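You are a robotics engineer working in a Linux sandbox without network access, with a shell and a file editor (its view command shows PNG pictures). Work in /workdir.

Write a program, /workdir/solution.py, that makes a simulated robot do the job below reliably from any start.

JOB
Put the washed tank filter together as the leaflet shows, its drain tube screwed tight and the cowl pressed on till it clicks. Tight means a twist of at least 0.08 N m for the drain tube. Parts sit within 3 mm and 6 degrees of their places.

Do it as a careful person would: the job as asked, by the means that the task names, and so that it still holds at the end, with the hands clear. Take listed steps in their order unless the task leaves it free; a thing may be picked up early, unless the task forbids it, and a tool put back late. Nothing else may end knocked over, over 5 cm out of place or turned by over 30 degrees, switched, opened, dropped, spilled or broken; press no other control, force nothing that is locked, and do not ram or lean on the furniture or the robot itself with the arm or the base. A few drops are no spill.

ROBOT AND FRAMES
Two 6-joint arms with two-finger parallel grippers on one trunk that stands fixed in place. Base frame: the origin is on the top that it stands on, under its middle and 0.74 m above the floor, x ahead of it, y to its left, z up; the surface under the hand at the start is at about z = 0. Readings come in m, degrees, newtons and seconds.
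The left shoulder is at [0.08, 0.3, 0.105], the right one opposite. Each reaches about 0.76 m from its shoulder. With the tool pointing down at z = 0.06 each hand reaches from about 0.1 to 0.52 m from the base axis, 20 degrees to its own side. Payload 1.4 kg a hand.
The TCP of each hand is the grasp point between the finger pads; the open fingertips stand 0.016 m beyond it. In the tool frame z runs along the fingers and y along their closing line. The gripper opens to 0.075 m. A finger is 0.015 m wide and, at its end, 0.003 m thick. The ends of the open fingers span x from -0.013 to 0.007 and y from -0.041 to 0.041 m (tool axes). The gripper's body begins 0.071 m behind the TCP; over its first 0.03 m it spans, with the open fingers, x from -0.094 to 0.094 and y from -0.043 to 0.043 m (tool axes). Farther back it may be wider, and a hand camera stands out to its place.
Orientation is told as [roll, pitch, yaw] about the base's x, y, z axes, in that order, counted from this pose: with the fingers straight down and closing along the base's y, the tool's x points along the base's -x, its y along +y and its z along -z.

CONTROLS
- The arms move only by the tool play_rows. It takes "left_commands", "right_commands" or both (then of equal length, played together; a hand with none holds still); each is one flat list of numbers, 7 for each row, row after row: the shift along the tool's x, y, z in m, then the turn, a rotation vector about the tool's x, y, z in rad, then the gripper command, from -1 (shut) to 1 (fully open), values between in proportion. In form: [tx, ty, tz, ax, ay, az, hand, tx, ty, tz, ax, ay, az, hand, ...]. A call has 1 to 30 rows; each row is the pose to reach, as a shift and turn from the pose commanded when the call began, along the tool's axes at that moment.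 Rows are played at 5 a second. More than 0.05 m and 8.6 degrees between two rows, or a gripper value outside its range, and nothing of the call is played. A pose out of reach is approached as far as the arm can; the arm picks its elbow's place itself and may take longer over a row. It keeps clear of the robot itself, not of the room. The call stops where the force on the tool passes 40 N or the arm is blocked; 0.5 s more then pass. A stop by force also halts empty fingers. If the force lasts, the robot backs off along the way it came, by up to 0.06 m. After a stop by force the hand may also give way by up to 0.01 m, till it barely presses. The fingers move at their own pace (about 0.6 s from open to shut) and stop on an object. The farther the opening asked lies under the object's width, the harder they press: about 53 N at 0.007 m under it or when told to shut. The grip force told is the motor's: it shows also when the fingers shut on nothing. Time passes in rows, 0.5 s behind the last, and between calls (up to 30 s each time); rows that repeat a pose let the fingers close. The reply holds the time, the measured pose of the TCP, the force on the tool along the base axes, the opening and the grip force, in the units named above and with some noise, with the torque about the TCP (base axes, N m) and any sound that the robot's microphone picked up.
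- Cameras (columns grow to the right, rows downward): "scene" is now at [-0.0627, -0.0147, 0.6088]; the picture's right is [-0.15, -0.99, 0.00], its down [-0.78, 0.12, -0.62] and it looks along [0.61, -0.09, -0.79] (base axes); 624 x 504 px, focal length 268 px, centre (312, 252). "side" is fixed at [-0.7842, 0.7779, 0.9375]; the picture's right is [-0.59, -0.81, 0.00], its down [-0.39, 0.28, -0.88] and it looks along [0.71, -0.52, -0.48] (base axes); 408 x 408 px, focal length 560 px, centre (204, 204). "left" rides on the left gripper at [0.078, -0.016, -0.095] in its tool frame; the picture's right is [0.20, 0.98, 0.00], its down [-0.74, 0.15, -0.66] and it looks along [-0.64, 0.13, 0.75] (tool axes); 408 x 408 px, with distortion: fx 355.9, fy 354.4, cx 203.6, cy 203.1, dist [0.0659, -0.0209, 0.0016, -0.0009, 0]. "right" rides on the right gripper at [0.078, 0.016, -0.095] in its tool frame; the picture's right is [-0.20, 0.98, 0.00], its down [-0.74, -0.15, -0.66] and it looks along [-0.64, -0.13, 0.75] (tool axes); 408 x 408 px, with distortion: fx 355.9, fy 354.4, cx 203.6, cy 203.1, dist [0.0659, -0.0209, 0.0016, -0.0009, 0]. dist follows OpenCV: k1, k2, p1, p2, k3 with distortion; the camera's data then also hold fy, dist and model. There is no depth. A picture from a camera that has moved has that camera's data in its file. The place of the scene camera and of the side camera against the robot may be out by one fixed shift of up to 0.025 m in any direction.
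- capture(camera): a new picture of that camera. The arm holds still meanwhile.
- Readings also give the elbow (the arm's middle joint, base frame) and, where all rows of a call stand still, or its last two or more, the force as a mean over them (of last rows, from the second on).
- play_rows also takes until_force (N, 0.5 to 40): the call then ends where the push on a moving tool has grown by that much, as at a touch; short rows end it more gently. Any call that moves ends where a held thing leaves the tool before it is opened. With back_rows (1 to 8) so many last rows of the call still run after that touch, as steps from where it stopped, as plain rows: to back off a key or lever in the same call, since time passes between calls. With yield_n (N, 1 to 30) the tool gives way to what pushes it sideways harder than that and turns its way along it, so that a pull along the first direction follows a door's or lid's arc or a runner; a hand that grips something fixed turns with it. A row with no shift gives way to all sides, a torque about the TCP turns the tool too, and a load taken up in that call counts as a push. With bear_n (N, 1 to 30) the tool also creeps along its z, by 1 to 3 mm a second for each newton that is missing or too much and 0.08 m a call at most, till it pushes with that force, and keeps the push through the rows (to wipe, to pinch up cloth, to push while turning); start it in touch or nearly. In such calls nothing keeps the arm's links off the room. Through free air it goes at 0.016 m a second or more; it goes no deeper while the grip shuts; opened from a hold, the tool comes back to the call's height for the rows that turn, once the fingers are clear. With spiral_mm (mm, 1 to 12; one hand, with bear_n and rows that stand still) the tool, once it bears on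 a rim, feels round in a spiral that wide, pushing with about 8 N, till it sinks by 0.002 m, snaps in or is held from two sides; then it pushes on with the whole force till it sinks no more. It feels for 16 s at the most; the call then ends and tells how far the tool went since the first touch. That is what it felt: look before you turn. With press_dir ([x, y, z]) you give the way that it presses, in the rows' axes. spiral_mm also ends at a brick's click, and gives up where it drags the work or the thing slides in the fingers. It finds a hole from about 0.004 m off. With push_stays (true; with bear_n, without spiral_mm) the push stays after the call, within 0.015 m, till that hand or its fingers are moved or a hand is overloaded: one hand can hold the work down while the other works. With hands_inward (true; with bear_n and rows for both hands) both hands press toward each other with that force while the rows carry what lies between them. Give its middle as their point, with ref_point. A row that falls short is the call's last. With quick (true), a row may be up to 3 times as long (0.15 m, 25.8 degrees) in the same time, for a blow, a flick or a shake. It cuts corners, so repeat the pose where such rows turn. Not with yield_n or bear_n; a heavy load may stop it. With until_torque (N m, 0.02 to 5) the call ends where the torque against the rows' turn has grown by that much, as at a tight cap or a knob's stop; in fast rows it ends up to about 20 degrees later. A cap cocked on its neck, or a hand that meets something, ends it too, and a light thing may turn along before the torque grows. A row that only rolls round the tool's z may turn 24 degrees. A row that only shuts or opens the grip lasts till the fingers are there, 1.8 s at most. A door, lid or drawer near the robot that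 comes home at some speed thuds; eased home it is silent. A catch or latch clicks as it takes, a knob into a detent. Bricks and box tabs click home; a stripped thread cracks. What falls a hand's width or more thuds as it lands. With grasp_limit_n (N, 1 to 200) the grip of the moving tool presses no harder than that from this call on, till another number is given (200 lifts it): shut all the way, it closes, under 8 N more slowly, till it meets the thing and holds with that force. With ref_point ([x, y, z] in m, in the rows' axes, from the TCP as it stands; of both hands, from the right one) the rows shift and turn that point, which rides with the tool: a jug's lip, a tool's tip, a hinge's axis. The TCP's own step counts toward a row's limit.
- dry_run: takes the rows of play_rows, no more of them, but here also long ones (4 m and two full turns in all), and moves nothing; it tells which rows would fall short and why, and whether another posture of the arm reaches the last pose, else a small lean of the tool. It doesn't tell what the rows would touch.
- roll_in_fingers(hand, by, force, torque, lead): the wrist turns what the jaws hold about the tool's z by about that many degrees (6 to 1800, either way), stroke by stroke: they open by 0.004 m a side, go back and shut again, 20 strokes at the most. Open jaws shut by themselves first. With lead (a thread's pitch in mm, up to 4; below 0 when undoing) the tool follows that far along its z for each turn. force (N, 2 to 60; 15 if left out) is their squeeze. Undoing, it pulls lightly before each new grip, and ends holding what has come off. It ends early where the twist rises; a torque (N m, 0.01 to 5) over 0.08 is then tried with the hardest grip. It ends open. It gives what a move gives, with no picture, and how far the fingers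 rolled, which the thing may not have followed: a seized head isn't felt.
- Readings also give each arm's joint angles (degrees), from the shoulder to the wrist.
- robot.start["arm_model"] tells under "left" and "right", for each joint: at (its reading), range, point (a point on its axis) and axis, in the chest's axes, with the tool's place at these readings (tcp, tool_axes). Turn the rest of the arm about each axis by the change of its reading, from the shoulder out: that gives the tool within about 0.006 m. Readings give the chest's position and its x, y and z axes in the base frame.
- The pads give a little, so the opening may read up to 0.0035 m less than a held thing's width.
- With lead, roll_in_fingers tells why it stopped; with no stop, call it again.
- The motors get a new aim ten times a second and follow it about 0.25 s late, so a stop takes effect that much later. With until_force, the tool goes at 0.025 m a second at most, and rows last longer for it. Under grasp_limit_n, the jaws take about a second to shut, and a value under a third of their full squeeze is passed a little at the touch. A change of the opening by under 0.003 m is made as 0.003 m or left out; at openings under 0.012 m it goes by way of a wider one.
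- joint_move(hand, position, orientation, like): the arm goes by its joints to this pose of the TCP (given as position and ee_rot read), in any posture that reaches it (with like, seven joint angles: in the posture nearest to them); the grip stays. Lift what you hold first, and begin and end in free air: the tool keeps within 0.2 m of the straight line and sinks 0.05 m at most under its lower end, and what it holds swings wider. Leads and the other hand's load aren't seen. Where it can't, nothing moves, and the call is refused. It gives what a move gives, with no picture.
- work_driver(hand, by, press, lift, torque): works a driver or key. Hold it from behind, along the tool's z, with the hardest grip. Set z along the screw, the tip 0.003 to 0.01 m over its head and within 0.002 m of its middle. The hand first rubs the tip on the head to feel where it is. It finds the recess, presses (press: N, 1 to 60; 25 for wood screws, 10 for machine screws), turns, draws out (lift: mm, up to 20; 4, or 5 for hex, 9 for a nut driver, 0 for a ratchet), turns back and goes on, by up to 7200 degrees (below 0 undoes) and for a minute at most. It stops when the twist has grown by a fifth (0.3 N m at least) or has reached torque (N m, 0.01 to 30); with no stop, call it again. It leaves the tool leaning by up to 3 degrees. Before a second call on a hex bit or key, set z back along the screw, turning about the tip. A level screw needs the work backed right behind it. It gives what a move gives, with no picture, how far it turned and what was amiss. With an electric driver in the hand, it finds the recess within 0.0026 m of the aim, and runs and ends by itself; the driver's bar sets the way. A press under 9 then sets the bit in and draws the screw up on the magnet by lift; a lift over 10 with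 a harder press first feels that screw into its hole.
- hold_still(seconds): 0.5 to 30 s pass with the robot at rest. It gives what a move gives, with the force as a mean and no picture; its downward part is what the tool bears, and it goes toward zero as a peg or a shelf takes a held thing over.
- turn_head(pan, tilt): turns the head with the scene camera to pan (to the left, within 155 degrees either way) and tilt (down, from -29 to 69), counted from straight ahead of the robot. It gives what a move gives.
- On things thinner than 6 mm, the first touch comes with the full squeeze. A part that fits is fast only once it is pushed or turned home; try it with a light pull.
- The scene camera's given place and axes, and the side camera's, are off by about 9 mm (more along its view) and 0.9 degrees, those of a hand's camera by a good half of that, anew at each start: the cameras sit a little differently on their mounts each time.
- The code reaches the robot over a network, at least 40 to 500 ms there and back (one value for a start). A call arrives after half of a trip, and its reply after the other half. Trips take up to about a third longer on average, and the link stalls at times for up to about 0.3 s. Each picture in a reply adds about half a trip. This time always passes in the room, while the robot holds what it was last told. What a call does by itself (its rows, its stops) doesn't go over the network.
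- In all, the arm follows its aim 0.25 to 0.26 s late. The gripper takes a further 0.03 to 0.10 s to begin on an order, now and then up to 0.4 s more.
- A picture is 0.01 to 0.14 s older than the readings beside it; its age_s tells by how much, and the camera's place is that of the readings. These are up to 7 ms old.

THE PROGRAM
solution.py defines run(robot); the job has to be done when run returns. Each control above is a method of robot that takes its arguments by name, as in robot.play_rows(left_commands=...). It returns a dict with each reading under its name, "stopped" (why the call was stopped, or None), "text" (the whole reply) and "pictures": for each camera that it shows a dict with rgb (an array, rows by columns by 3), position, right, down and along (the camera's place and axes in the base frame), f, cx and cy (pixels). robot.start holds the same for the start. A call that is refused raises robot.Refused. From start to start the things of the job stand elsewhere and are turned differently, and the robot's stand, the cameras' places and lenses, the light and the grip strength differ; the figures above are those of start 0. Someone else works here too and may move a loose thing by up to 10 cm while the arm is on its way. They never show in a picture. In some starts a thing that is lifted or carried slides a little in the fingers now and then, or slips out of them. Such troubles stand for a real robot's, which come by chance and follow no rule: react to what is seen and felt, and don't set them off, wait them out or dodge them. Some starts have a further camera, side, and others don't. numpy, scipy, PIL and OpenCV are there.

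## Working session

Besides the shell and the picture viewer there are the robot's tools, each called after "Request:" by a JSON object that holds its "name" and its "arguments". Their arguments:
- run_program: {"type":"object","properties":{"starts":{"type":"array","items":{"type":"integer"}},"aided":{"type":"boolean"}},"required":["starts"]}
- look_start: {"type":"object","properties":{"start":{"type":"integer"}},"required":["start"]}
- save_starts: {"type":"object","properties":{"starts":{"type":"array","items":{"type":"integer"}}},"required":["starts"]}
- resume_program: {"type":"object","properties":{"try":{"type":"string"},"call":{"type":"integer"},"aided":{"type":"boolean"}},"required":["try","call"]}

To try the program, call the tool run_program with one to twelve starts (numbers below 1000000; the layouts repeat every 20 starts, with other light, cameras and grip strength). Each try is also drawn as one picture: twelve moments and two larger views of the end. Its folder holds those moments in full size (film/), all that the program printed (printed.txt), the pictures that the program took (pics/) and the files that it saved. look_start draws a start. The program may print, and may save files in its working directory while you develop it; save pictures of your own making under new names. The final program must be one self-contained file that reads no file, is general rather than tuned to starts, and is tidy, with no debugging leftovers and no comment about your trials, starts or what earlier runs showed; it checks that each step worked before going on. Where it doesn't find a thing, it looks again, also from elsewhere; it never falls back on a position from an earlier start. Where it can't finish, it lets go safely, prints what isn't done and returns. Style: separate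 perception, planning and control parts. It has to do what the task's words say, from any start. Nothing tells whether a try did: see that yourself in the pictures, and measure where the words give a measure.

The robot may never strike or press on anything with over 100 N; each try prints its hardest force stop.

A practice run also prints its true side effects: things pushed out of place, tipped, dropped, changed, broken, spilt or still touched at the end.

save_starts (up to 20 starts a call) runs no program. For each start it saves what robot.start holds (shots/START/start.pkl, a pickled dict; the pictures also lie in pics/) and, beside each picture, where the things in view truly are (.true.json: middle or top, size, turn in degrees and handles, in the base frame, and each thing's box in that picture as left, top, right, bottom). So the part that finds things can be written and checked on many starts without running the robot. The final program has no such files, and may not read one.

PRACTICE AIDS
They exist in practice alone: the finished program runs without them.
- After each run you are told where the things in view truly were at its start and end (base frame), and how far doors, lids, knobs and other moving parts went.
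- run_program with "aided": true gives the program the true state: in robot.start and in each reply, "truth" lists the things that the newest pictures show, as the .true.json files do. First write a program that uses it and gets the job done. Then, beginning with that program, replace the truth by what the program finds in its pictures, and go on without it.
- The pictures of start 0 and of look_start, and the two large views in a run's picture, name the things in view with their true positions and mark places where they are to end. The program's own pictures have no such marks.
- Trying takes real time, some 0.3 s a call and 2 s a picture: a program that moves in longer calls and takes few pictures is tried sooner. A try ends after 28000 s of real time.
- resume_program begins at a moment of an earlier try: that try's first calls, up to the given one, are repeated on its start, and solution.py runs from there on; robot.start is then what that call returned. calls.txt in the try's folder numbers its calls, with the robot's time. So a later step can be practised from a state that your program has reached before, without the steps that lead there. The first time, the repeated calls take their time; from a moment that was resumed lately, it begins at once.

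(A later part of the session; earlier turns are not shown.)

```bash
cd /workdir && sed -n 1,340p src/3_perception.py
```

```text
# ======================================================================================
# Perception: fitting a model to a picture
# ======================================================================================

def ramp(values, low, high):
    return np.clip((values - low) / (high - low), 0, 1)


def sample(image, pixels):
    """Interpolated image values at an array of pixels with two leading axes; zero outside."""
    return cv2.remap(image, np.ascontiguousarray(pixels, np.float32), None, cv2.INTER_LINEAR)


class Picture:
    """One camera picture with its lens, its colour classes and the directions of its edges."""

    def __init__(self, camera, data):
        self.camera = camera
        axes = Rotation.from_matrix(np.column_stack([data["right"], data["down"], data["along"]]))
        self.told = pose(data["position"], axes.as_matrix())
        self.focal = np.array([data["f"], data.get("fy", data["f"])])
        self.centre = np.array([data["cx"], data["cy"]])
        self.lens = list(data.get("dist", [0] * 5))
        self.rgb = cv2.GaussianBlur(self._balanced(np.asarray(data["rgb"], np.float32)), (0, 0), 0.6)
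        self.size = np.array(self.rgb.shape[1::-1])
        self.tints = self._tints()
        self.grain = self._grain()
        self.free = np.ones(self.rgb.shape[:2], np.float32)

    @staticmethod
    def _balanced(rgb):
        """The picture scaled so that the pale table and paper come out neutral, at 1."""
        pixels = rgb[::4, ::4].reshape(-1, 3)
        pale = pixels[pixels.min(1) >= np.percentile(pixels.min(1), 85)]
        white = np.median(pale, 0)
        return rgb / np.clip(white, max(0.75 * white.max(), 110), None)

    def _tints(self):
        red, green, blue = np.moveaxis(self.rgb, -1, 0)
        light = self.rgb.max(-1)
        scale = light + 0.08
        chroma = light - self.rgb.min(-1)
        cool = (blue - red) / scale
        dusky = ramp(cool, -0.18, 0.02) * ramp(light, 0.9, 0.7)
        return {RED: ramp((red - green) / (light + 0.02), 0.25, 0.45) * ramp((green - blue) / scale, 0.25, 0.15),
                YELLOW: ramp((np.minimum(red, green) - blue) / scale, 0.18, 0.36),
                BLUE: ramp(cool, 0.3, 0.55),
                BLACK: ramp(light, 0.5, 0.3) * ramp(chroma, 0.22, 0.12),
                GREY: ramp(chroma / scale, 0.55, 0.35) * np.maximum(dusky, ramp(cool, 0.03, 0.08)),
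                STEEL: ramp(cool, -0.4, -0.2)}

    def _grain(self):
        """Per pixel the cosine and sine of twice the edge's normal, shrunk where the edge is weak."""
        shade = np.sqrt(self.rgb + 0.02)
        dx, dy = (cv2.Scharr(shade, cv2.CV_32F, *order) / 32 for order in ((1, 0), (0, 1)))
        xx, yy, xy = (dx * dx).sum(-1), (dy * dy).sum(-1), (dx * dy).sum(-1)
        return np.dstack([xx - yy, 2 * xy]) / (xx + yy + 0.012 ** 2)[..., None]

    def project(self, points):
        """Pixels of points in the camera's frame; those behind it land far outside."""
        depth = np.maximum(points[..., 2], 1 * MM)
        x, y = points[..., 0] / depth, points[..., 1] / depth
        k1, k2, p1, p2, k3 = self.lens
        square = np.minimum(x * x + y * y, 1.5)
        gain = 1 + square * (k1 + square * (k2 + square * k3))
        bent = [x * gain + p2 * square + np.clip(2 * x * (p1 * y + p2 * x), -0.1, 0.1),
                y * gain + p1 * square + np.clip(2 * y * (p1 * y + p2 * x), -0.1, 0.1)]
        return np.stack(bent, -1) * self.focal + self.centre

    def draw(self, outline, frames):
        """Pixels of an outline at one or many poses, and its outward normals there."""
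        pixels = self.project(apply(frames, outline.points))
        along = unit(self.project(apply(frames, outline.points + 0.1 * MM * outline.along)) - pixels)
        normals = along[..., ::-1] * [1, -1]
        outward = self.project(apply(frames, outline.points + 0.1 * MM * outline.outward)) - pixels
        return pixels, np.where((normals * outward).sum(-1, keepdims=True) < 0, -normals, normals)

    def cover(self, image, points, grow):
        """Blanks the convex hull of points (camera frame) in an image, grown by some pixels."""
        points = points[points[:, 2] > 10 * MM]
        if len(points) > 2:
            hull = cv2.convexHull(np.clip(self.project(points), -5000, 5000).round().astype(np.int32))
            cv2.fillConvexPoly(image, hull, 0)
            cv2.polylines(image, [hull], True, 0, 2 * grow)

    def tint_at(self, outline, pixels, blur=0):
        """For pixels of shape (many, points, 2): how much each has the colour of its outline point."""
        values = np.zeros(pixels.shape[:2], np.float32)
        for tint in set(outline.tint) - {PLAIN}:
            image = cv2.GaussianBlur(self.tints[tint], (0, 0), blur) if blur else self.tints[tint]
            values[:, outline.tint == tint] = sample(image, pixels[:, outline.tint == tint])
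        return values

    def agreement(self, pixels, normals, blur=0):
        """How well the picture's edges run across the normals, from -1 to 1."""
        grain = sample(cv2.GaussianBlur(self.grain, (0, 0), blur) if blur else self.grain, pixels)
        x, y = normals[..., 0], normals[..., 1]
        return grain[..., 0] * (x * x - y * y) + grain[..., 1] * 2 * x * y

    def rate(self, outline, frames, blur, free):
        """A rough score for many poses of an outline, forgiving of errors of about blur pixels."""
        pixels, normals = self.draw(outline, frames)
        probe = normals * (1 + blur)
        inside, outside = (self.tint_at(outline, pixels + side * probe, blur / 2) for side in (-1, 1))
        colour = outline.rim * (inside - 0.7 * outside)
        return (((1 + blur / 2) * self.agreement(pixels, normals, blur) + colour) * sample(free, pixels)).mean(1)

    def edges(self, outline, pixels, normals, reach):
        """The likeliest edge within reach of each pixel: its offset along the normal, and a weight."""
        offsets = np.arange(-reach - 1, reach + 1.1, 0.5)
        line = pixels + offsets[:, None, None] * normals
        beside = normals[:, ::-1] * [1.2, -1.2]
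        colours = sum(sample(self.rgb, line + side * beside) for side in (-1, 0, 1)) / 3
        strength = np.linalg.norm(colours[2:] - colours[:-2], axis=-1)
        tints = np.pad(self.tint_at(outline, line), ((2, 2), (0, 0)), "edge")
        fall = np.clip(tints[:-6] - tints[6:], 0, 1) * outline.rim
        before, middle, after = strength[:-2], strength[1:-1], strength[2:]
        offsets = offsets[2:-2, None]
        merit = ((middle >= before) & (middle > after) & (middle > 0.02)) * np.sqrt(middle) * (0.3 + fall[1:-1])
        merit = merit * np.exp(-0.5 * (offsets / (0.6 * reach)) ** 2)
        best = merit.argmax(0), np.arange(len(pixels))
        exact = offsets + 0.25 * (before - after) / np.minimum(before - 2 * middle + after, -1e-9)
        weight = (merit[best] > 0) * np.minimum(middle[best] / 0.08, 1)
        return np.where(weight > 0, exact[best], 0), weight * np.where(fall[1:-1][best] > 0.3, 1, min(1, 3 / reach) ** 2)


Sighting = namedtuple("Sighting", "frame root pull quality count surprise")


class Matcher:
    """Fits one thing to one picture; all frames are in the camera's frame, others may hide the thing."""

    FEWEST_POINTS = 14
    DRAWS = np.random.default_rng(0).standard_normal((2000, 6)) * 1.4

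    def __init__(self, picture, thing, others, free):
        self.picture, self.thing, self.others, self.free = picture, thing, others, free

    def outline(self, frame, others=()):
        eye = inverse(frame)[:3, 3]
        spacing = (4 if self.picture.camera in HANDS else 2) * np.linalg.norm(eye) / self.picture.focal[0]
        outline = self.thing.outline(eye, spacing)
        for other, place in others:
            inside = inverse(place)
            points = apply(inside @ frame, outline.points + 0.1 * MM * outline.outward)
            outline = outline.take(~other.hides(inside[:3, 3], points))
        return outline

    def in_view(self, outline, frame):
        pixels = self.picture.project(apply(frame, outline.points))
        framed = ((pixels > 4) & (pixels < self.picture.size - 5)).all(1)
        return outline.take(framed & (sample(self.free, pixels[None])[0] > 0.99) if framed.any() else framed)

    def slopes(self, outline, frame, normals):
        """How far each outline point moves along its normal (pixels) as the frame is nudged."""
        points = apply(frame, outline.points)
        moved = self.picture.project(points + 1e-6 * np.eye(3)[:, None]) - self.picture.project(points)
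        push = (moved * normals).sum(-1).T / 1e-6
        return np.c_[push, np.cross(points - frame[:3, 3], push)]

    def refine(self, frame, expected, cov, reach):
        """Pulls the outline onto the nearest edges. The seventh unknown is how much silhouettes bloom."""
        prior = np.pad(np.linalg.inv(cov), (0, 1))
        prior[6, 6] = 0.3 ** -2
        reaches = [r for r in (24, 16, 10, 7, 4.5) if r <= reach] + [3, 2.5, 2, 2]
        for count, reach in enumerate(reaches):
            if count % 3 == 0:
                outline = self.in_view(self.outline(frame, self.others), frame)
                if len(outline.points) < self.FEWEST_POINTS:
                    return None
            pixels, normals = self.picture.draw(outline, frame)
            offsets, weights = self.picture.edges(outline, pixels, normals, reach)
            slopes = np.c_[self.slopes(outline, frame, normals), outline.rim]
            weights = weights / (reach / 4) ** 2 / max(2, len(offsets) / 60)
            drawn_back = prior @ np.r_[difference(expected, frame), 0]
            step = np.zeros(7)
            for width in (reach / 2, reach / 3, reach / 4):
                weighted = slopes.T * weights / (1 + ((offsets - slopes @ step) / width) ** 2) ** 2
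                step = np.linalg.solve(weighted @ slopes + prior, weighted @ offsets + drawn_back)
            fitted, frame = frame, nudged(frame, step[:6])
        root, pull = self._evidence(weighted @ slopes + np.diag([0] * 6 + [prior[6, 6]]), weighted @ offsets)
        change = difference(frame, expected)
        return Sighting(frame, root, pull - root @ difference(frame, fitted), self.quality(outline, frame),
                        len(offsets), change @ prior[:6, :6] @ change)

    @staticmethod
    def _evidence(information, gradient):
        """The fit as six unit-noise equations root @ change = pull, none surer than the models are true."""
        share = information[:6, 6] / information[6, 6]
        gradient = gradient[:6] - share * gradient[6]
        information = information[:6, :6] - np.outer(share, information[6, :6])
        floor = np.r_[0.12 * MM, 0.12 * MM, 0.3 * MM, np.full(3, 0.15 * DEG)]
        values, vectors = np.linalg.eigh(information * np.outer(floor, floor))
        values = np.maximum(values, 1e-9)
        root = (vectors * np.sqrt(values / (1 + values))).T / floor
        return root, vectors.T @ (gradient * floor) / np.sqrt(values * (1 + values))

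    def quality(self, outline, frame):
        """Near 1 where the picture has an edge right on all the outline and the right colour inside it."""
        pixels, normals = self.picture.draw(outline, frame[None])
        offsets, weights = self.picture.edges(outline, pixels[0], normals[0], 2)
        hits = np.maximum(self.picture.agreement(pixels, normals)[0], 0) * (weights > 0) / (1 + (offsets / 1.0) ** 4)
        tinted = outline.rim & (outline.tint != PLAIN)
        wrong = 1 - self.picture.tint_at(outline, pixels - 2 * normals)[0, tinted]
        return np.average(hits, weights=0.5 + outline.rim) * ramp(wrong.sum() / (outline.rim.sum() + 10), 0.9, 0.4)

    def track(self, expected, cov):
        """The best fit near an expected pose, or None where too little of the thing is in view."""
        cov = cov + spread(0.1, 0.05)
        outline = self.outline(expected, self.others)
        shown = self.in_view(outline, expected)
        if len(shown.points) < self.FEWEST_POINTS:
            return None
        slopes = self.slopes(shown, expected, self.picture.draw(shown, expected)[1])
        doubt = np.sqrt(((slopes @ cov) * slopes).sum(1).mean())
        if len(shown.points) < min(10 * doubt, 50):
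            return None
        starts, reach = [expected], 3
        if doubt > 1:
            blur = np.clip(doubt / 6, 1, 4)
            draws = self.DRAWS[:int(100 * min(doubt, 20))]
            frames = nudged(expected, draws @ np.linalg.cholesky(cov).T)
            scores = self.picture.rate(outline.thinned(150), frames, blur, self.free)
            starts, reach = self.leaders(frames, scores * (1 - 0.004 * (draws ** 2).sum(1)), 3), min(2 * doubt, 5 * blur)
        return max(filter(None, (self.refine(start, expected, cov, reach) for start in starts)), key=self.merit, default=None)

    def reach(self, frame, spacing):
        """How many pixels a fit may have to go from a pose on a grid of this spacing."""
        return max(4, 2 * spacing * self.picture.focal[0] / frame[2, 3])

    def search(self, frames, spacing):
        """The likeliest few of many poses that lie about spacing apart."""
        pixels = self.picture.project(frames[:, :3, 3])
        frames = frames[((pixels > -20) & (pixels < self.picture.size + 20)).all(1)]
        if not len(frames):
            return []
        eyes = -np.einsum("nji,nj->ni", frames[:, :3, :3], frames[:, :3, 3])
        if isinstance(self.thing, Part):
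            spin = about(2, np.arctan2(eyes[:, 1], eyes[:, 0]))
            frames, eyes = frames @ pose(rotation=spin), np.einsum("nji,nj->ni", spin, eyes)
        blur = self.reach(np.median(frames, 0), spacing) / 4
        aspects, scores = np.round(unit(eyes) * 4) @ [1, 10, 100], np.zeros(len(frames))
        for aspect in np.unique(aspects):
            alike = np.flatnonzero(aspects == aspect)
            outline = self.outline(frames[alike[len(alike) // 2]])
            for most, share in ((16, 0.1), (90, 1)):
                for batch in np.array_split(alike, len(alike) // 5000 + 1):
                    scores[batch] = self.picture.rate(outline.thinned(most), frames[batch], blur, self.free)
                alike = alike[np.argsort(-scores[alike])]
                scores[alike[int(share * len(alike)) + 1:]] = -1
                alike = alike[:int(share * len(alike)) + 1]
        return self.leaders(frames, scores, 5)

    def leaders(self, frames, scores, count):
        """The best scoring poses that differ from each other in the picture."""
        frames, chosen = frames[np.argsort(-scores)[:300]], []
        marks = self.picture.project(apply(frames, [[0, 0, 0], [0, 0, 0.04]]))
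        while len(frames) and len(chosen) < count:
            chosen.append(frames[0])
            apart = np.abs(marks - marks[0]).max((1, 2)) > 4
            frames, marks = frames[apart], marks[apart]
        return chosen

    @staticmethod
    def merit(sighting):
        return sighting.quality * sighting.count ** 0.25 * (1 - 0.004 * sighting.surprise)


# ======================================================================================
# Perception: one estimate of the arms' errors, the cameras' mounts and the things' places
# ======================================================================================

class Filter:
    """An iterated Kalman filter over named blocks. A frame_of maps rows of states to frames."""

    def __init__(self):
        self.mean, self.cov, self.blocks = np.zeros(0), np.zeros((0, 0)), {}

    def put(self, name, mean, cov):
        if name not in self.blocks:
            self.blocks[name] = slice(len(self.mean), len(self.mean) + len(mean))
            self.mean, self.cov = np.pad(self.mean, (0, len(mean))), np.pad(self.cov, (0, len(mean)))
        block = self.blocks[name]
        self.cov[block, :] = self.cov[:, block] = 0
        self.mean[block], self.cov[block, block] = mean, cov

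    def get(self, name, states=None):
        return (self.mean if states is None else states)[..., self.blocks[name]]

    def loosen(self, name, cov):
        self.cov[self.blocks[name], self.blocks[name]] += cov

    def rewrite(self, name, mean, slope):
        """Replaces a block by a function of the state with this value and slope."""
        change = np.eye(len(self.mean))
        change[self.blocks[name]] = slope
        self.mean[self.blocks[name]], self.cov = mean, change @ self.cov @ change.T

    def fade(self, name, keep, sigma):
        block = self.blocks[name]
        self.rewrite(name, keep * self.mean[block], keep[:, None] * np.eye(len(self.mean))[block])
        self.loosen(name, np.diag((1 - keep ** 2) * sigma ** 2))

    def linearise(self, frame_of, mean=None):
        size = len(self.mean)
        frames = frame_of((self.mean if mean is None else mean) + 1e-6 * np.eye(size + 1, size, -1))
        return frames[0], difference(frames[1:], frames[0]).T / 1e-6

    def predict(self, frame_of):
        frame, slope = self.linearise(frame_of)
        return frame, slope @ self.cov @ slope.T

    def absorb(self, frame_of, sighting):
        mean = self.mean
        for _ in range(3):
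            frame, slope = self.linearise(frame_of, mean)
            slope = sighting.root @ slope
            gain = np.linalg.solve(slope @ self.cov @ slope.T + np.eye(6), slope @ self.cov).T
            miss = sighting.pull - sighting.root @ difference(frame, sighting.frame)
            mean = self.mean + gain @ (miss + slope @ (mean - self.mean))
        rest = np.eye(len(mean)) - gain @ slope
        self.mean, self.cov = mean, rest @ self.cov @ rest.T + gain @ gain.T


def read_pose(reply, hand):
    rotation = Rotation.from_euler("xyz", reply[hand + "_ee_rot"], degrees=True).as_matrix()
    return pose(reply[hand + "_position"], rotation @ FINGERS_DOWN)


class World:
    """Where the hands, the cameras and the things truly are, as far as readings and pictures tell.

    Each known thing has a carrier that it moves with: a hand, the sump, or None for the table.
    """

    PLAY = np.array([0.12, 0.1, 0.12, 0.15, 0.15, 0.15]) * DEG
    BACKLASH = 0.2 * DEG
```

```bash
cd /workdir && sed -n 340,670p src/3_perception.py
```

```text
    def __init__(self, start):
        self.filter = Filter()
        self.arms = {hand: Kinematics(start, hand) for hand in HANDS}
        self.joints = {hand: self.arms[hand].solve(read_pose(start, hand))[0] for hand in HANDS}
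        self.slack = dict.fromkeys(HANDS, 0.0)
        self.gaps, self.carriers, self.anchors, self.last_seen = {}, {}, {}, {}
        self.filter.put("scene", np.zeros(6), spread(18, 1.0))
        for hand in HANDS:
            self.filter.put((hand, "offset"), np.zeros(6), np.eye(6) * (2.2 * DEG) ** 2)
            self.filter.put((hand, "sag"), np.zeros(3), np.eye(3) * (3 * DEG) ** 2)
            self.filter.put((hand, "backlash"), [self.BACKLASH], [[(0.1 * DEG) ** 2]])
            self.filter.put((hand, "play"), np.zeros(6), np.diag(self.PLAY ** 2))
            self.filter.put((hand, "mount"), np.zeros(6), spread([3, 3, 7], 0.4, CAMERA_MOUNTS[hand][:3, :3]))
        self.read(start)

    def read(self, reply):
        """Takes in the readings; what was known of a joint's play fades as it moves."""
        for hand in HANDS:
            joints = self.arms[hand].solve(read_pose(reply, hand))[0]
            moved = joints - self.joints[hand]
            self.slack[hand] = np.clip(self.slack[hand] + moved[0] / self.BACKLASH, -1, 1)
            self.filter.fade((hand, "play"), np.exp(-np.abs(moved) / (4 * DEG)), self.PLAY)
            self.filter.loosen((hand, "offset"), np.eye(6) * np.linalg.norm(moved) * (0.1 * DEG) ** 2)
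            self.joints[hand], self.gaps[hand] = joints, reply[hand + "_finger_gap"]

    def joint_error(self, hand, joints, slack, states=None):
        """True minus read joint angles: fixed offsets, sag under the arm's weight, backlash and play."""
        bones = self.arms[hand].skeleton(joints)
        levers = (bones[3, :2] - bones[:3, :2]) @ [np.cos(joints[0]), np.sin(joints[0])] - [0.25, 0.2, 0.02]
        error = self.filter.get((hand, "offset"), states) + self.filter.get((hand, "play"), states)
        error[..., 1:4] += self.filter.get((hand, "sag"), states) * levers
        error[..., :1] -= self.filter.get((hand, "backlash"), states) * slack
        return error

    def true_joints(self, hand, states=None):
        return self.joints[hand] + self.joint_error(hand, self.joints[hand], self.slack[hand], states)

    def solve(self, hand, frames):
        """True joint angles for tool poses, and how far (rad) their readings stay from the arm's limits."""
        joints, margin = self.arms[hand].solve(frames)
        readings = joints - self.filter.get((hand, "offset"))
        return joints, np.where(margin > -1, self.arms[hand].margin(readings), -1.0)

    def tool(self, hand, states=None):
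        return self.arms[hand].forward(self.true_joints(hand, states))

    def camera(self, picture, states=None):
        if picture.camera not in HANDS:
            return nudged(picture.told, self.filter.get("scene", states))
        mount = nudged(CAMERA_MOUNTS[picture.camera], self.filter.get((picture.camera, "mount"), states))
        return self.tool(picture.camera, states) @ mount

    def local(self, name, states=None):
        """A thing's frame in that of its carrier."""
        return nudged(self.anchors[name], self.filter.get(name, states))

    def _carrier_frame(self, carrier, states):
        if carrier is None:
            return np.eye(4)
        return self.tool(carrier, states) if carrier in HANDS else self.frame(carrier, states)

    def frame(self, name, states=None):
        return self._carrier_frame(self.carriers[name], states) @ self.local(name, states)

    def middle(self, name):
        return apply(self.frame(name), UP * (PARTS[name].height / 2 if name in PARTS else 20 * MM))

    def knows(self, name):
        return name in self.carriers

    def holder(self, name):
        return self.carriers[name] if self.carriers.get(name) in HANDS else None

    def carried(self, carrier):
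        return [name for name in self.carriers if self.carriers[name] == carrier]

    def stack(self):
        return ["sump", *self.carried("sump")]

    def place(self, name, frame, cov, carrier=None):
        self.anchors[name], self.carriers[name] = inverse(self._carrier_frame(carrier, None)) @ frame, carrier
        self.filter.put(name, np.zeros(6), cov)

    def forget(self, name):
        if self.knows(name):
            self.last_seen[name] = self.middle(name)
            del self.carriers[name]

    def hand_over(self, name, carrier):
        def frame_of(states):
            return inverse(self._carrier_frame(carrier, states)) @ self.frame(name, states)

        self.anchors[name], slope = self.filter.linearise(frame_of)
        self.filter.rewrite(name, np.zeros(6), slope)
        self.carriers[name] = carrier

    def displace(self, name, shift):
        """Takes a thing to have slid on its carrier by a shift along the base's axes."""
        self.anchors[name] = shifted(self.anchors[name], shift @ self._carrier_frame(self.carriers[name], None)[:3, :3])

    def loosen(self, name, shift, swing):
        """Allows for a thing having moved by some mm and degrees along its carrier's axes, a held one about the pads."""
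        lever = np.eye(6)
        if self.holder(name):
            lever[:3, 3:] = np.cross(np.eye(3), self.local(name)[:3, 3] - [0, 0, 10 * MM]).T
        self.filter.loosen(name, lever @ spread(shift, swing) @ lever.T)

    def jolt(self, name, slide, tip=0):
        """Allows for a thing having slid by some mm where it is; in the fingers it may also have tipped by some degrees."""
        if self.holder(name):
            self.loosen(name, [slide, 0.2 + slide / 8, slide], [0.4 + tip / 6, tip, 0.4 + tip / 6])
        else:
            self.filter.loosen(name, resting_doubt(name, self.frame(name), slide, self.carriers[name] and "stacked"))

    def jolt_under_stack(self):
        """Allows for the sump lying a little beside the parts that are stacked on it."""
        riders = self.carried("sump")
        for rider in riders:
            self.hand_over(rider, None)
        self.loosen("sump", [2, 2, 0], [0, 0, 2])
        for rider in riders:
            self.hand_over(rider, "sump")

    def shake(self, hand, times=1):
        """Allows for the play in an arm's joints having been taken up by a contact."""
        self.filter.loosen((hand, "play"), np.diag((times * self.PLAY) ** 2))

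    def support(self, points):
        """The height of the table, the board or the sump's plate under points."""
        heights = np.zeros(points.shape[:-1])
        for name in filter(self.knows, SLABS):
            heights[np.abs(apply(inverse(self.frame(name)), points)[..., :2]).max(-1) < SLABS[name].half] = SLABS[name].top
        return heights


def stance_of(frame):
    return "upright" if frame[2, 2] > 0.7 else "inverted" if frame[2, 2] < -0.45 else "lying"


def resting_bodies(name, stance):
    """The frames that a part has in a stance, resting with its middle over the origin."""
    part = PARTS[name]
    leaning = np.array([70, 78, 100, 108] if name == "tube" else [22, 45, 68, 112, 135, 158]) * DEG
    leans = {"upright": [0], "inverted": [np.pi], "lying": [np.pi / 2 - part.lying_slope], "leaning": leaning}[stance]
    return np.array([pose([-tipped[0, 2] * part.height / 2, 0, -(part.skin @ tipped[2]).min()], tipped)
                     for tipped in about(1, leans)])


def table_grid(world, middle, span, spacing):
    """Spots in a square of the table, as far as it is near the robot and not taken up by its feet."""
    axes = [np.arange(at - span, at + span, spacing) for at in middle[:2]]
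    spots = np.stack(np.meshgrid(*axes, [0.0]), -1).reshape(-1, 3)
    feet = [np.hypot(*(spots - foot)[:, :2].T) for foot in (HEAD_POST[0], *(arm.base for arm in world.arms.values()))]
    return spots[(np.abs(spots - TABLE_MIDDLE) <= TABLE_SPAN).all(1) & (np.min(feet, 0) > 0.09)]


def resting_poses(world, name, stance, spots, spacing):
    """The poses in which a thing may rest on some spots.

    It is 'upright', 'lying' or 'inverted' on the table or 'leaning' on an edge there, or else 'stacked' on the sump's
    axis or 'perched' on the stack's rim.
    """
    if name not in PARTS:
        return pose(spots[:, None], about(2, np.arange(-45, 45, 5) * DEG)).reshape(-1, 4, 4)
    if stance in ("stacked", "perched"):
        (low, high), axis = STACK_HEIGHTS[name], world.frame("sump")[:3, 3]
        spots = spots[np.linalg.norm(spots - axis, axis=1) < 25 * MM]
        if stance == "perched" or not len(spots):
            return pose(spots + high * MM * UP)
        return pose(axis + np.outer(np.arange(low, high, 2) * MM, UP))
    size = max(PARTS[name].height, PARTS[name].radius)
    headings = np.arange(0, 2 * np.pi, 2.5 * spacing / size) if stance in ("lying", "leaning") else [0.0]
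    spots = spots + np.outer(world.support(spots), UP)
    return (pose(spots[:, None, None], about(2, headings)[:, None]) @ resting_bodies(name, stance)).reshape(-1, 4, 4)


def resting_doubt(name, frame, sideways, stance=None):
    """How well a resting thing's pose is known when its place is known to some mm. A perched or leaning one may lean any way."""
    if name not in PARTS:
        return spread([sideways, sideways, 0.2], [0.1, 0.1, 4])
    if stance == "stacked":
        return spread([1.5, 1.5, 3], 1.5)
    if stance in ("perched", "leaning"):
        return spread([sideways, sideways, 5], 8)
    if stance_of(frame) == "lying":
        return spread([sideways, sideways, 3], [2.5, 2.5, 6])
    lean = 1.5 if name == "tube" and frame[2, 3] > 12 * MM else 0.4
    return spread([sideways, sideways, 0.3], [lean, lean, 0.1])


class Eyes:
    """Reads pictures into the world's estimate. A fit's quality tells whether a thing is there."""

    NO_TRACE, GONE, GOOD, FAIR, SURE = 0.15, 0.25, 0.4, 0.5, 0.8

    def __init__(self, world):
        self.world = world

    def open(self, camera, data):
        """A picture in which what the robot itself covers is marked."""
        picture, world = Picture(camera, data), self.world
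        to_camera = inverse(world.camera(picture))
        for hand in HANDS:
            fingers, body = gripper_blocks(hand, world.gaps[hand])
            for block in (*fingers, *body[:1 if hand == camera else None]):
                picture.cover(picture.free, apply(to_camera @ world.tool(hand), block), 3)
            middles, radii = arm_balls(world.arms[hand], world.true_joints(hand))
            ring = about(2, np.arange(8) * 45 * DEG)[:, :, 0]
            balls = apply(to_camera, middles)[:, None] + 0.8 * radii[:, None, None] * ring
            for pair in zip(balls, balls[1:]) if hand != camera else ():
                picture.cover(picture.free, np.concatenate(pair), 1)
        return picture

    def calibrate(self, hand, data):
        """Learns from the open fingers' silhouette where the camera sits on its hand."""
        picture, world = Picture(hand, data), self.world
        picture.free[int(0.85 * picture.size[1]):] = 0

        def frame_of(states):
            return inverse(world.camera(picture, states)) @ world.tool(hand, states)

        matcher = Matcher(picture, Thing(Fingers(world.gaps[hand])), [], picture.free)
        self._accept(frame_of, matcher.track(*world.filter.predict(frame_of)))

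    def _accept(self, frame_of, sighting):
        good = sighting is not None and sighting.quality > self.GOOD and sighting.surprise < 60
        if good:
            self.world.filter.absorb(frame_of, sighting)
        return good

    def _matcher(self, picture, name, free, riders=()):
        """A matcher for a thing, taken as one with the parts named as its riders."""
        world, to_camera = self.world, inverse(self.world.camera(picture))
        others = [(THINGS[other], to_camera @ world.frame(other)) for other in world.carriers.keys() - {name, *riders}]
        shapes = [PARTS[rider].shapes[0].moved_to(world.local(rider)[:3, 3]) for rider in riders]
        return Matcher(picture, Thing(*THINGS[name].shapes, *shapes) if riders else THINGS[name], others, free)

    def _frame_of(self, picture, name):
        return lambda states: inverse(self.world.camera(picture, states)) @ self.world.frame(name, states)

    def follow(self, picture):
        """Tracks all things and gives their qualities; those that the picture can't judge are left out."""
        def plainness(name):
            matcher, frame = self._matcher(picture, name, picture.free), self._frame_of(picture, name)(None)
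            shown = matcher.in_view(matcher.outline(frame, matcher.others), frame)
            return len(shown.points) + 3 * np.isin(shown.tint, (RED, YELLOW, BLUE)).sum()

        names = [name for name in self.world.carriers if picture.camera in HANDS or not self.world.holder(name)]
        qualities = {}
        for name in sorted(names, key=plainness, reverse=True):
            seen = {other for other, quality in qualities.items() if quality > self.GOOD and not self.world.holder(other)}
            quality = self._track(picture, name, seen)
            if quality is not None:
                qualities[name] = quality
        return qualities

    def _track(self, picture, name, seen):
        """Fits the thing where expected, and also as if it or the arm had been jolted, given what is seen already."""
        world, frame_of = self.world, self._frame_of(picture, name)
        matcher = self._matcher(picture, name, picture.free)
        sighting = matcher.track(*world.filter.predict(frame_of))
        quality, calm = sighting.quality if sighting else 0, world.filter.cov.copy()
        base = "sump" if name in world.stack() else name
        pinned = base == "sump" and seen.intersection(world.stack())
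        for slide, tip, enough in ((5, 8, self.SURE), (12, 1, self.FAIR if world.holder(name) else 0)):
            if quality >= enough:
                break
            kept, world.filter.cov = world.filter.cov, calm.copy()
            if name != "sump":
                world.jolt(name, slide, tip)
            if base == "sump" and quality < self.GOOD and not pinned:
                world.jolt("sump", slide)
            elif name == "sump" and quality < self.GOOD:
                world.jolt_under_stack()
            if picture.camera in HANDS and not seen and not world.holder(name):
                world.shake(picture.camera, 4)
            wider = matcher.track(*world.filter.predict(frame_of))
            if wider and wider.count > 40 and wider.quality > max(self.GOOD, quality + (0.2 if name == "sump" else 0.1)):
                sighting, quality = wider, wider.quality
                if wider.surprise > 12 and not (pinned or world.holder(name)):
                    world.jolt(base, 50)
            else:
                world.filter.cov = kept
        if self._accept(frame_of, sighting):
            return sighting.quality
        return min(quality, self.GOOD) if sighting and sighting.count > 50 else None

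    def find(self, picture, name, stances, middle, span, least=GOOD, ruled_out=()):
        """Searches a square of the table for a thing, whatever was believed of it before. Gives the quality, or 0.

        Other parts are blanked out, and so are the plates' straight edges where they might pass for a lying part's.
        """
        world = self.world
        camera, doubt = world.filter.predict(lambda states: world.camera(picture, states))
        to_camera, free = inverse(camera), picture.free.copy()
        spacing = 4 * MM if name in PARTS else 6 * MM
        spots = table_grid(world, middle, span, spacing)
        for spot in ruled_out:
            spots = spots[np.hypot(*(spots - spot)[:, :2].T) > 50 * MM]
        pixels = picture.project(apply(to_camera, spots))
        spots = spots[((pixels > -picture.size / 4) & (pixels < 1.25 * picture.size)).all(1)]
        neighbours = {other: world.frame(other) for other in world.carried(None) if other in PARTS and other != name}
        for other, frame in neighbours.items():
            picture.cover(free, apply(to_camera @ frame, PARTS[other].skin), 1)
        for other in filter(world.knows, SLABS) if "lying" in stances else ():
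            for strip in SLABS[other].borders():
                picture.cover(free, apply(to_camera @ world.frame(other), strip), 2 if picture.camera in HANDS else 1)
        matcher, swing = self._matcher(picture, name, free, world.carried(name)), np.kron(np.eye(2), to_camera[:3, :3])
        vague = spread(1, 0.3) if world.knows("board") else doubt
        fits = []
        for stance, patch in itertools.product(stances, np.array_split(spots, len(spots) // 5000 + 1)):
            frames = resting_poses(world, name, stance, patch, spacing)
            for other, frame in neighbours.items() if name in PARTS and stance == "upright" else ():
                frames = frames[PARTS[other].distance(apply(inverse(frame), frames[:, :3, 3])) > PARTS[name].radius - 6 * MM]
            for start in matcher.search(to_camera @ frames, spacing):
                rest = camera @ start
                for manner in {stance, "perched"} & {*stances}:
                    cov = resting_doubt(name, rest, 6, manner) + vague
                    sighting = matcher.refine(start, start, swing @ cov @ swing.T, matcher.reach(start, spacing))
                    if sighting and sighting.quality > least:
                        odds = 0.85 if manner in ("perched", "leaning") else 1
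                        fits.append((odds * Matcher.merit(sighting), sighting, rest, manner))
        if not fits:
            return 0
        _, sighting, rest, manner = max(fits, key=lambda fit: fit[0])
        world.place(name, rest, resting_doubt(name, rest, 40, manner), "sump" if manner == "stacked" else None)
        world.filter.absorb(self._frame_of(picture, name), sighting)
        return sighting.quality
```

```bash
cd /workdir && cat dev/hooks.py && cat tools/ld.py tools/ed.py tools/notes.py tools/p.sh && cat /tmp/c.py
```

```text
# ---------------- development hooks (not part of the final program) ----------------
import pickle, time, re
np.set_printoptions(precision=2, suppress=True, linewidth=200)
DBG = dict(draw=[], quiet=False)


def _wrap(cls, name):
    def deco(f):
        orig = getattr(cls, name)
        setattr(cls, name, lambda self, *a, **k: f(orig, self, *a, **k))
    return deco


def thing_name(thing):
    return next((n for n, t in THINGS.items() if t is thing), 'fingers' if len(thing.shapes) == 1 else 'stack')


def _note(self, s, kind):
    if s is not None:
        o = self.in_view(self.outline(s.frame, self.others), s.frame)
        if len(o.points):
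            px, nm = self.picture.draw(o, s.frame)
            DBG['draw'].append((thing_name(self.thing), kind, s, px, self.picture.agreement(px[None], nm[None])[0]))
    return s


@_wrap(Matcher, 'track')
def _(orig, self, *a, **k): return _note(self, orig(self, *a, **k), 't')


@_wrap(Eyes, '_track')
def _(orig, self, picture, name, placed):  
    n = len(DBG['draw']); DBG['last'] = None
    out = orig(self, picture, name, placed)
    new = DBG['draw'][n:]
    keep = [d for d in new if d[2] is DBG['last']]
    if keep and keep[0] is not new[0]: keep = [(keep[0][0] + '!(%.2f)' % new[0][2].quality,) + keep[0][1:]]
    DBG['draw'][n:] = keep
    return out


@_wrap(Eyes, '_accept')
def _(orig, self, f, s):
    DBG['last'] = s
    return orig(self, f, s)


@_wrap(Eyes, 'find')
def _(orig, self, picture, name, stances, middle, span, *a, **k):
    t = time.process_time(); q = orig(self, picture, name, stances, middle, span, *a, **k); w = self.world
    if q:
        m = self._matcher(picture, name, picture.free); f = self._frame_of(picture, name)(None)
        _note(m, Sighting(f, 0, 0, q, 0, 0), 'S')
    if not DBG['quiet']:
        print('   #%d find %s %s in %s span %.2f -> q%.2f %s (%.1fs)' % (LOG['n'], name, ','.join(s[:2] for s in stances), picture.camera, span, q, fmt(w.frame(name)) if q else '', time.process_time() - t))
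    if 'job' in LOG and not LOG.get('looking'):
        keep = list(DBG['draw']); cv2.imwrite('v%03d_%s_f.jpg' % (LOG['n'], picture.camera), overlay(picture, 1.5 if picture.camera in HANDS else 1.2)[0], [1, 92]); DBG['draw'] = keep
    return q


def overlay(picture, k=1.5, crop=None):
    im = (np.clip(picture.rgb[:, :, ::-1] * 200, 0, 255) * (0.6 + 0.4 * picture.free[..., None])).astype(np.uint8)
    im = cv2.resize(im, None, fx=k, fy=k, interpolation=cv2.INTER_CUBIC)
    text = []
    for name, kind, s, px, ag in DBG['draw']:
        ok = s.quality > Eyes.GOOD and s.surprise < 60
        for (u, v), a in zip(px, ag):
            cv2.circle(im, (int(((u + .5) * k - .5) * 16), int(((v + .5) * k - .5) * 16)), 13, (0, 0, 255) if not ok else (0, 255, 0) if a > .4 else (255, 0, 255), -1, cv2.LINE_AA, 4)
        text.append('%s%s q%.2f n%d s%.0f' % (name, '*' if kind == 'S' else '', s.quality, len(px), s.surprise))
    if crop is not None: im = im[int(crop[1] * k):int(crop[3] * k), int(crop[0] * k):int(crop[2] * k)].copy()
    for i, t in enumerate(text): cv2.putText(im, t, (4, im.shape[0] - 6 - 14 * i), 0, .45, (0, 255, 255), 1, cv2.LINE_AA)
    DBG['draw'] = []
    return im, ' | '.join(text)


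def fmt(frame, ref=None):
    f = frame if ref is None else inverse(ref) @ frame
    return '%s axis %s' % (f[:3, 3] * 1e3, f[:2, 2] / DEG if f[2, 2] > .7 else f[:3, 2])


def freeze(w):
    d = copy.deepcopy(vars(w)); d['filter'] = vars(d['filter']); d['arms'] = {h: vars(a) for h, a in d['arms'].items()}
    return d


def thaw(d):
    def make(cls, v): o = cls.__new__(cls); o.__dict__.update(v); return o
    d = copy.deepcopy(d); d['filter'] = make(Filter, d['filter']); d['arms'] = {h: make(Kinematics, a) for h, a in d['arms'].items()}
    if 'holders' in d: d['carriers'] = d.pop('holders'); d['last_seen'] = {}
    return make(World, d)


LOG = dict(calls=[], looks=0, n=0, t0=time.time())


class Spy:
    def __init__(s, robot): s._r = robot; s.start = robot.start; s.Refused = robot.Refused
    def __getattr__(s, name):
        def call(**k):
            try: r = getattr(s._r, name)(**k)
            finally: LOG['n'] += 1
            LOG['calls'].append((name, k, {a: b for a, b in r.items() if a != 'pictures'}))
            if name == 'capture': LOG['pic'] = r['pictures'][k['camera']]
            elif r.get('stopped') or r.get('heard'):
                print('   #%d %s %s -> STOP %s | HEARD %s' % (LOG['n'], name, {a: b for a, b in k.items() if 'commands' not in a}, r.get('stopped'), r.get('heard')))
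            return r
        return call


@_wrap(Job, '__init__')
def _(orig, self, robot):
    LOG['job'] = self; orig(self, Spy(robot))


@_wrap(Scout, 'look')
def _(orig, self, camera):
    w = self.world; a = w.tool(camera) if camera in HANDS else None; DBG['draw'] = []; before = freeze(w)
    LOG['looking'] = True; out = orig(self, camera); LOG['looks'] += 1; LOG['looking'] = False
    im, tx = overlay(self.picture, 1.5 if camera in HANDS else 1.2); cv2.imwrite('v%03d_%s.jpg' % (LOG['n'], camera), im, [1, 88])
    pickle.dump((before, camera, LOG['pic']), open('w%03d.pkl' % LOG['n'], 'wb'))
    print('  #%d look %s corr %s: %s' % (LOG['n'], camera, None if a is None else difference(w.tool(camera), a)[:3] * 1e3, tx))
    for n in PARTS:
        if w.knows(n) and w.knows('sump') and w.carriers[n] and (n in out or w.holder(n)) and camera in HANDS:
            print('       %s on sump %s' % (n, fmt(w.frame(n), level(w, 'sump', 0))), ('in hand ' + fmt(w.local(n))) if w.holder(n) else '')
    return out


@_wrap(Arm, '_call')
def _(orig, self, aims, **k):
    q0, a0 = self.world.joints[self.hand].copy(), self.aim.copy()
    out = orig(self, aims, **k)
    LOG.setdefault('plays', []).append(dict(hand=self.hand, q0=q0, a0=a0, aims=np.array(aims), q1=self.world.joints[self.hand].copy(), ok=out, k=k, held=self.world.carried(self.hand), n=LOG['n']))
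    if LOG.get('pressing'):
        r = self.reply; print('     pressed: tip', (self.fingertips - self.world.frame('sump')[:3, 3]) * 1e3, 'F', r.get(self.hand + '_mean force'), r[self.hand + '_ft_force'], 'T', r[self.hand + '_wrist_torque'], 'lag', (self.aim - self.world.joints[self.hand]) / DEG)
    return out


def _trace(name):
    @_wrap(Arm, name)
    def _(orig, self, *a, **k):
        LOG['depth'] = LOG.get('depth', 0) + 1; n0 = LOG['n']; LOG['pressing'] = name == 'press'
        try: out = orig(self, *a, **k)
        finally: LOG['depth'] -= 1
        if not LOG['depth']:
            r, h = self.reply, self.hand; g = a[0] if a and np.shape(a[0]) == (4, 4) and name != 'swing' else None
            print('  #%d %s %s(%d)%s' % (LOG['n'], h, name, LOG['n'] - n0, '' if out is None else ' -> %s' % out), 'at', self.tool[:3, 3] * 1e3, '' if g is None else 'miss %s' % (difference(self.tool, g) * np.r_[[1e3] * 3, [1 / DEG] * 3]),
                  'F', r[h + '_ft_force'], 'Tz', r[h + '_wrist_torque'][2], 'gap %.1f' % (self.gap * 1e3), r[h + '_grip_force'])
        return out


for _n in ('travel', 'move', 'settle', 'open', 'grasp', 'press', 'swing'): _trace(_n)
_plan_next_move, _plan_strokes, _plan_tamping = plan_next_move, plan_strokes, plan_tamping


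def plan_next_move(world, name, *a, **k):
    t = time.process_time(); g, seat = _plan_next_move(world, name, *a, **k); T = world.frame(name) @ g.tool
    print('GRASP', name, stance_of(world.frame(name)), g.hand, 'cost %.1f' % g.cost, 'tilt %.0f' % (np.arccos(-g.tool[2, 2]) / DEG), 'h %.0f' % (apply(g.tool, [0, 0, FINGERTIP])[2] * 1e3), 'q', (world.arms[g.hand].solve(T)[0] / DEG).round(),
          'home' if seat.mouths else 'REST ' + fmt(seat.frame), '%.1fs' % (time.process_time() - t))
    return g, seat


def plan_strokes(world):
    h, tool, angle = _plan_strokes(world)
    print('STROKES', h, 'tilt %.0f' % (np.arccos(-tool[2, 2]) / DEG), 'angle %.0f' % (angle / DEG), 'q', (world.arms[h].solve(level(world, 'sump', 0) @ tool)[0] / DEG).round())
    return h, tool, angle


def plan_tamping(world, across):
    h, tool = _plan_tamping(world, across)
    print('TAMP', h, 'tilt %.0f' % (np.arccos(-tool[2, 2]) / DEG), 'q', (world.arms[h].solve(level(world, 'sump', 0) @ tool)[0] / DEG).round())
    return h, tool


def _announce(cls, name, save=False):
    @_wrap(cls, name)
    def _(orig, self, *a, **k):
        print('== #%d %s %s  (%.0fs)' % (LOG['n'], name, a[0] if a and isinstance(a[0], str) else '', time.time() - LOG['t0']))
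        if save: checkpoint(LOG['job'], name)
        out = orig(self, *a, **k)
        if out is not None: print('== #%d %s -> %s' % (LOG['n'], name, out))
        return out


for _n in ('fit', 'recover', 'tamp_seal', 'screw_tube', 'put'): _announce(Job, _n, True)
for _n in ('nip', 'leave', 'enter'): _announce(Job, _n)
_announce(Scout, 'locate')


def checkpoint(job, tag=''):
    arms = {h: {k: v for k, v in vars(a).items() if k not in ('robot', 'world', 'kinematics', 'reply')} for h, a in job.arms.items()}
    rest = {k: v for k, v in vars(job).items() if isinstance(v, (set, list, int, float, str, bool, np.bool_))}
    pickle.dump((freeze(job.world), arms, rest, job.scout.oriented), open('ck%03d.pkl' % LOG['n'], 'wb'))


def resume(robot, run, n):
    import glob
    w, arms, rest, oriented = pickle.load(open(glob.glob('/workdir/runs/%s*/ck%03d.pkl' % (run, n))[0], 'rb'))
    job = Job.__new__(Job); spy = Spy(robot); job.world = thaw(w); vars(job).update(rest); LOG['n'] = n; LOG['job'] = job
    job.troubles = (StepFailed, robot.Refused); LOG['calls'] = [None] * n
    if 'left_position' in robot.start: job.world.read(robot.start)
    job.arms = {h: Arm(spy, job.world, h) for h in HANDS}
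    for h in HANDS: vars(job.arms[h]).update(arms[h])
    job.scout = Scout(spy, job.world, job.arms); job.scout.oriented = oriented; job.scout.take_stock = lambda: None
    return job


_run = run


def run(robot):
    import contextlib
    try:
        with open('trace.txt', 'w', buffering=1) as f, contextlib.redirect_stdout(f):
            try: _run(robot)
            finally: print('== end #%d looks %d  %.0fs' % (LOG['n'], LOG['looks'], time.time() - LOG['t0']))
    finally:
        n = 0
        for line in open('trace.txt'):
            m = re.search(r'#(\d+)', line); n = m[1] if m else n
            if re.match(r'Setback|Giving|Not done|The tank|== end|.*nip ->', line): print('#%s' % n, line.strip())
        w = LOG['job'].world
        print(' '.join('%s %s' % (k, np.round(w.local(k)[:3, 3] * 1e3, 1).tolist()) for k in w.carried('sump')))
        pickle.dump({k: v for k, v in LOG.items() if k in ('calls', 'plays')}, open('log.pkl', 'wb'))
import os
exec(compile(open('/workdir/dev/core.py').read()+open('/workdir/dev/hooks.py').read(),'/tmp/all.py','exec'))
open('/tmp/all.py','w').write(open('/workdir/dev/core.py').read()+open('/workdir/dev/hooks.py').read())
def sheet(ims,cols,path='/tmp/s.png'):
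    h=max(i.shape[0] for i in ims); w=max(i.shape[1] for i in ims)
    ims=[np.pad(i,((0,h-i.shape[0]),(0,w-i.shape[1]),(0,0))) for i in ims]
    while len(ims)%cols: ims.append(np.zeros_like(ims[0]))
    cv2.imwrite(path,np.vstack([np.hstack(ims[i:i+cols]) for i in range(0,len(ims),cols)]))
def plot(x,y,title='',c=None,size=(260,240),line=False):
    x,y=np.asarray(x,float),np.asarray(y,float); W,H=size; im=np.full((H,W,3),255,np.uint8)
    lo=np.array([x.min(),y.min()]); hi=np.array([x.max(),y.max()]); pad=(hi-lo)*.06+1e-9; lo-=pad; hi+=pad
    P=lambda a,b:(int(30+(a-lo[0])/(hi[0]-lo[0])*(W-34)),int(H-16-(b-lo[1])/(hi[1]-lo[1])*(H-32)))
    for k in (0,1):
        s=10**np.floor(np.log10((hi[k]-lo[k])/2.5)); s*=max(m for m in (1,2,5) if s*m<=(hi[k]-lo[k])/2.5)
        for v in np.arange(np.ceil(lo[k]/s)*s,hi[k],s):
            a,b=(P(v,lo[1]),P(v,hi[1])) if k==0 else (P(lo[0],v),P(hi[0],v))
            cv2.line(im,a,b,(120,)*3 if abs(v)<s/9 else (220,)*3); cv2.putText(im,'%.3g'%(round(v/s)*s),(a[0]-8,H-4) if k==0 else (0,a[1]+3),0,.33,(0,0,0),1,cv2.LINE_AA)
    for i in range(len(x)):
        col=(0,0,0) if c is None else [(255,0,0),(0,160,0),(0,0,255),(200,0,200),(0,160,200)][int(c[i])%5]
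        cv2.circle(im,P(x[i],y[i]),2,col,-1,cv2.LINE_AA)
        if line and i: cv2.line(im,P(x[i-1],y[i-1]),P(x[i],y[i]),(150,)*3)
    cv2.putText(im,title,(34,12),0,.42,(0,0,200),1,cv2.LINE_AA); return im
def sub(path, old, new):
    path='/workdir/src/'+[f for f in __import__('os').listdir('/workdir/src') if f.startswith(str(path))][0] if not str(path).startswith(('/','dev','tools')) else path
    s=open(path).read(); assert s.count(old)==1,(path,old,s.count(old)); open(path,'w').write(s.replace(old,new))
# unusual lines in the replies of runs
import pickle,re,collections,sys,glob
for a in sys.argv[1:]:
  for run in sorted(glob.glob(f'/workdir/runs/{a}*')):
    try: L=pickle.load(open(run+'/log.pkl','rb'))['calls']
    except Exception as e: print(run,e); continue
    c=collections.defaultdict(list)
    for i,x in enumerate(L):
        if not x: continue
        name,k,r=x
        for t in r.get('text','').split('\n'):
            if not re.match(r'(clock|left_|right_|chest|head pan|\w+ joints allow|$)',t) and name!='capture': c[re.sub(r'[-\d.]*\d','#',t)[:230]].append(i+1)
    print(run); [print('  ',len(v),k,v[:12]) for k,v in c.items()]
#!/bin/bash
# p.sh RUN from to [nolook]
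d=$(ls -d /workdir/runs/$1* | head -1); f=$(ls $d/trace.txt $d/printed.txt 2>/dev/null | tail -1)
awk -v a=$2 -v b=$3 '{ if (match($0,/#[0-9]+/)) n=substr($0,RSTART+1,RLENGTH-1)+0; if (n>=a && n<=b) print }' $f | { if [ -n "$4" ]; then grep -v ' look '; else cat; fi; } | sed 's/ \/ right_mean.*//; s/  */ /g; s/\[ /[/g; s/ \]/]/g' | cut -c1-${W:-200}
exec(open('/workdir/tools/ld.py').read())
import sys,glob
ims=[]
for a in sys.argv[1:]:
    run,n,name=a.split(':'); run=glob.glob('/workdir/runs/%s*'%run)[0]
    w,cam,pic=pickle.load(open(run+'/w%03d.pkl'%int(n),'rb')); w=thaw(w); e=Eyes(w); p=e.open(cam,pic); e.follow(p); DBG['draw']=[]
    st=[s for s in HOLDS if HOLDS[s][name]]+['stacked','perched','leaning']
    e.find(p,name,st,w.middle(name),.04,least=.3); print('     lean %.0f'%(lean_of(w.frame(name))/DEG), w.middle(name)*1e3)
    ims.append(overlay(p,1.1)[0])
sheet(ims,4)
```

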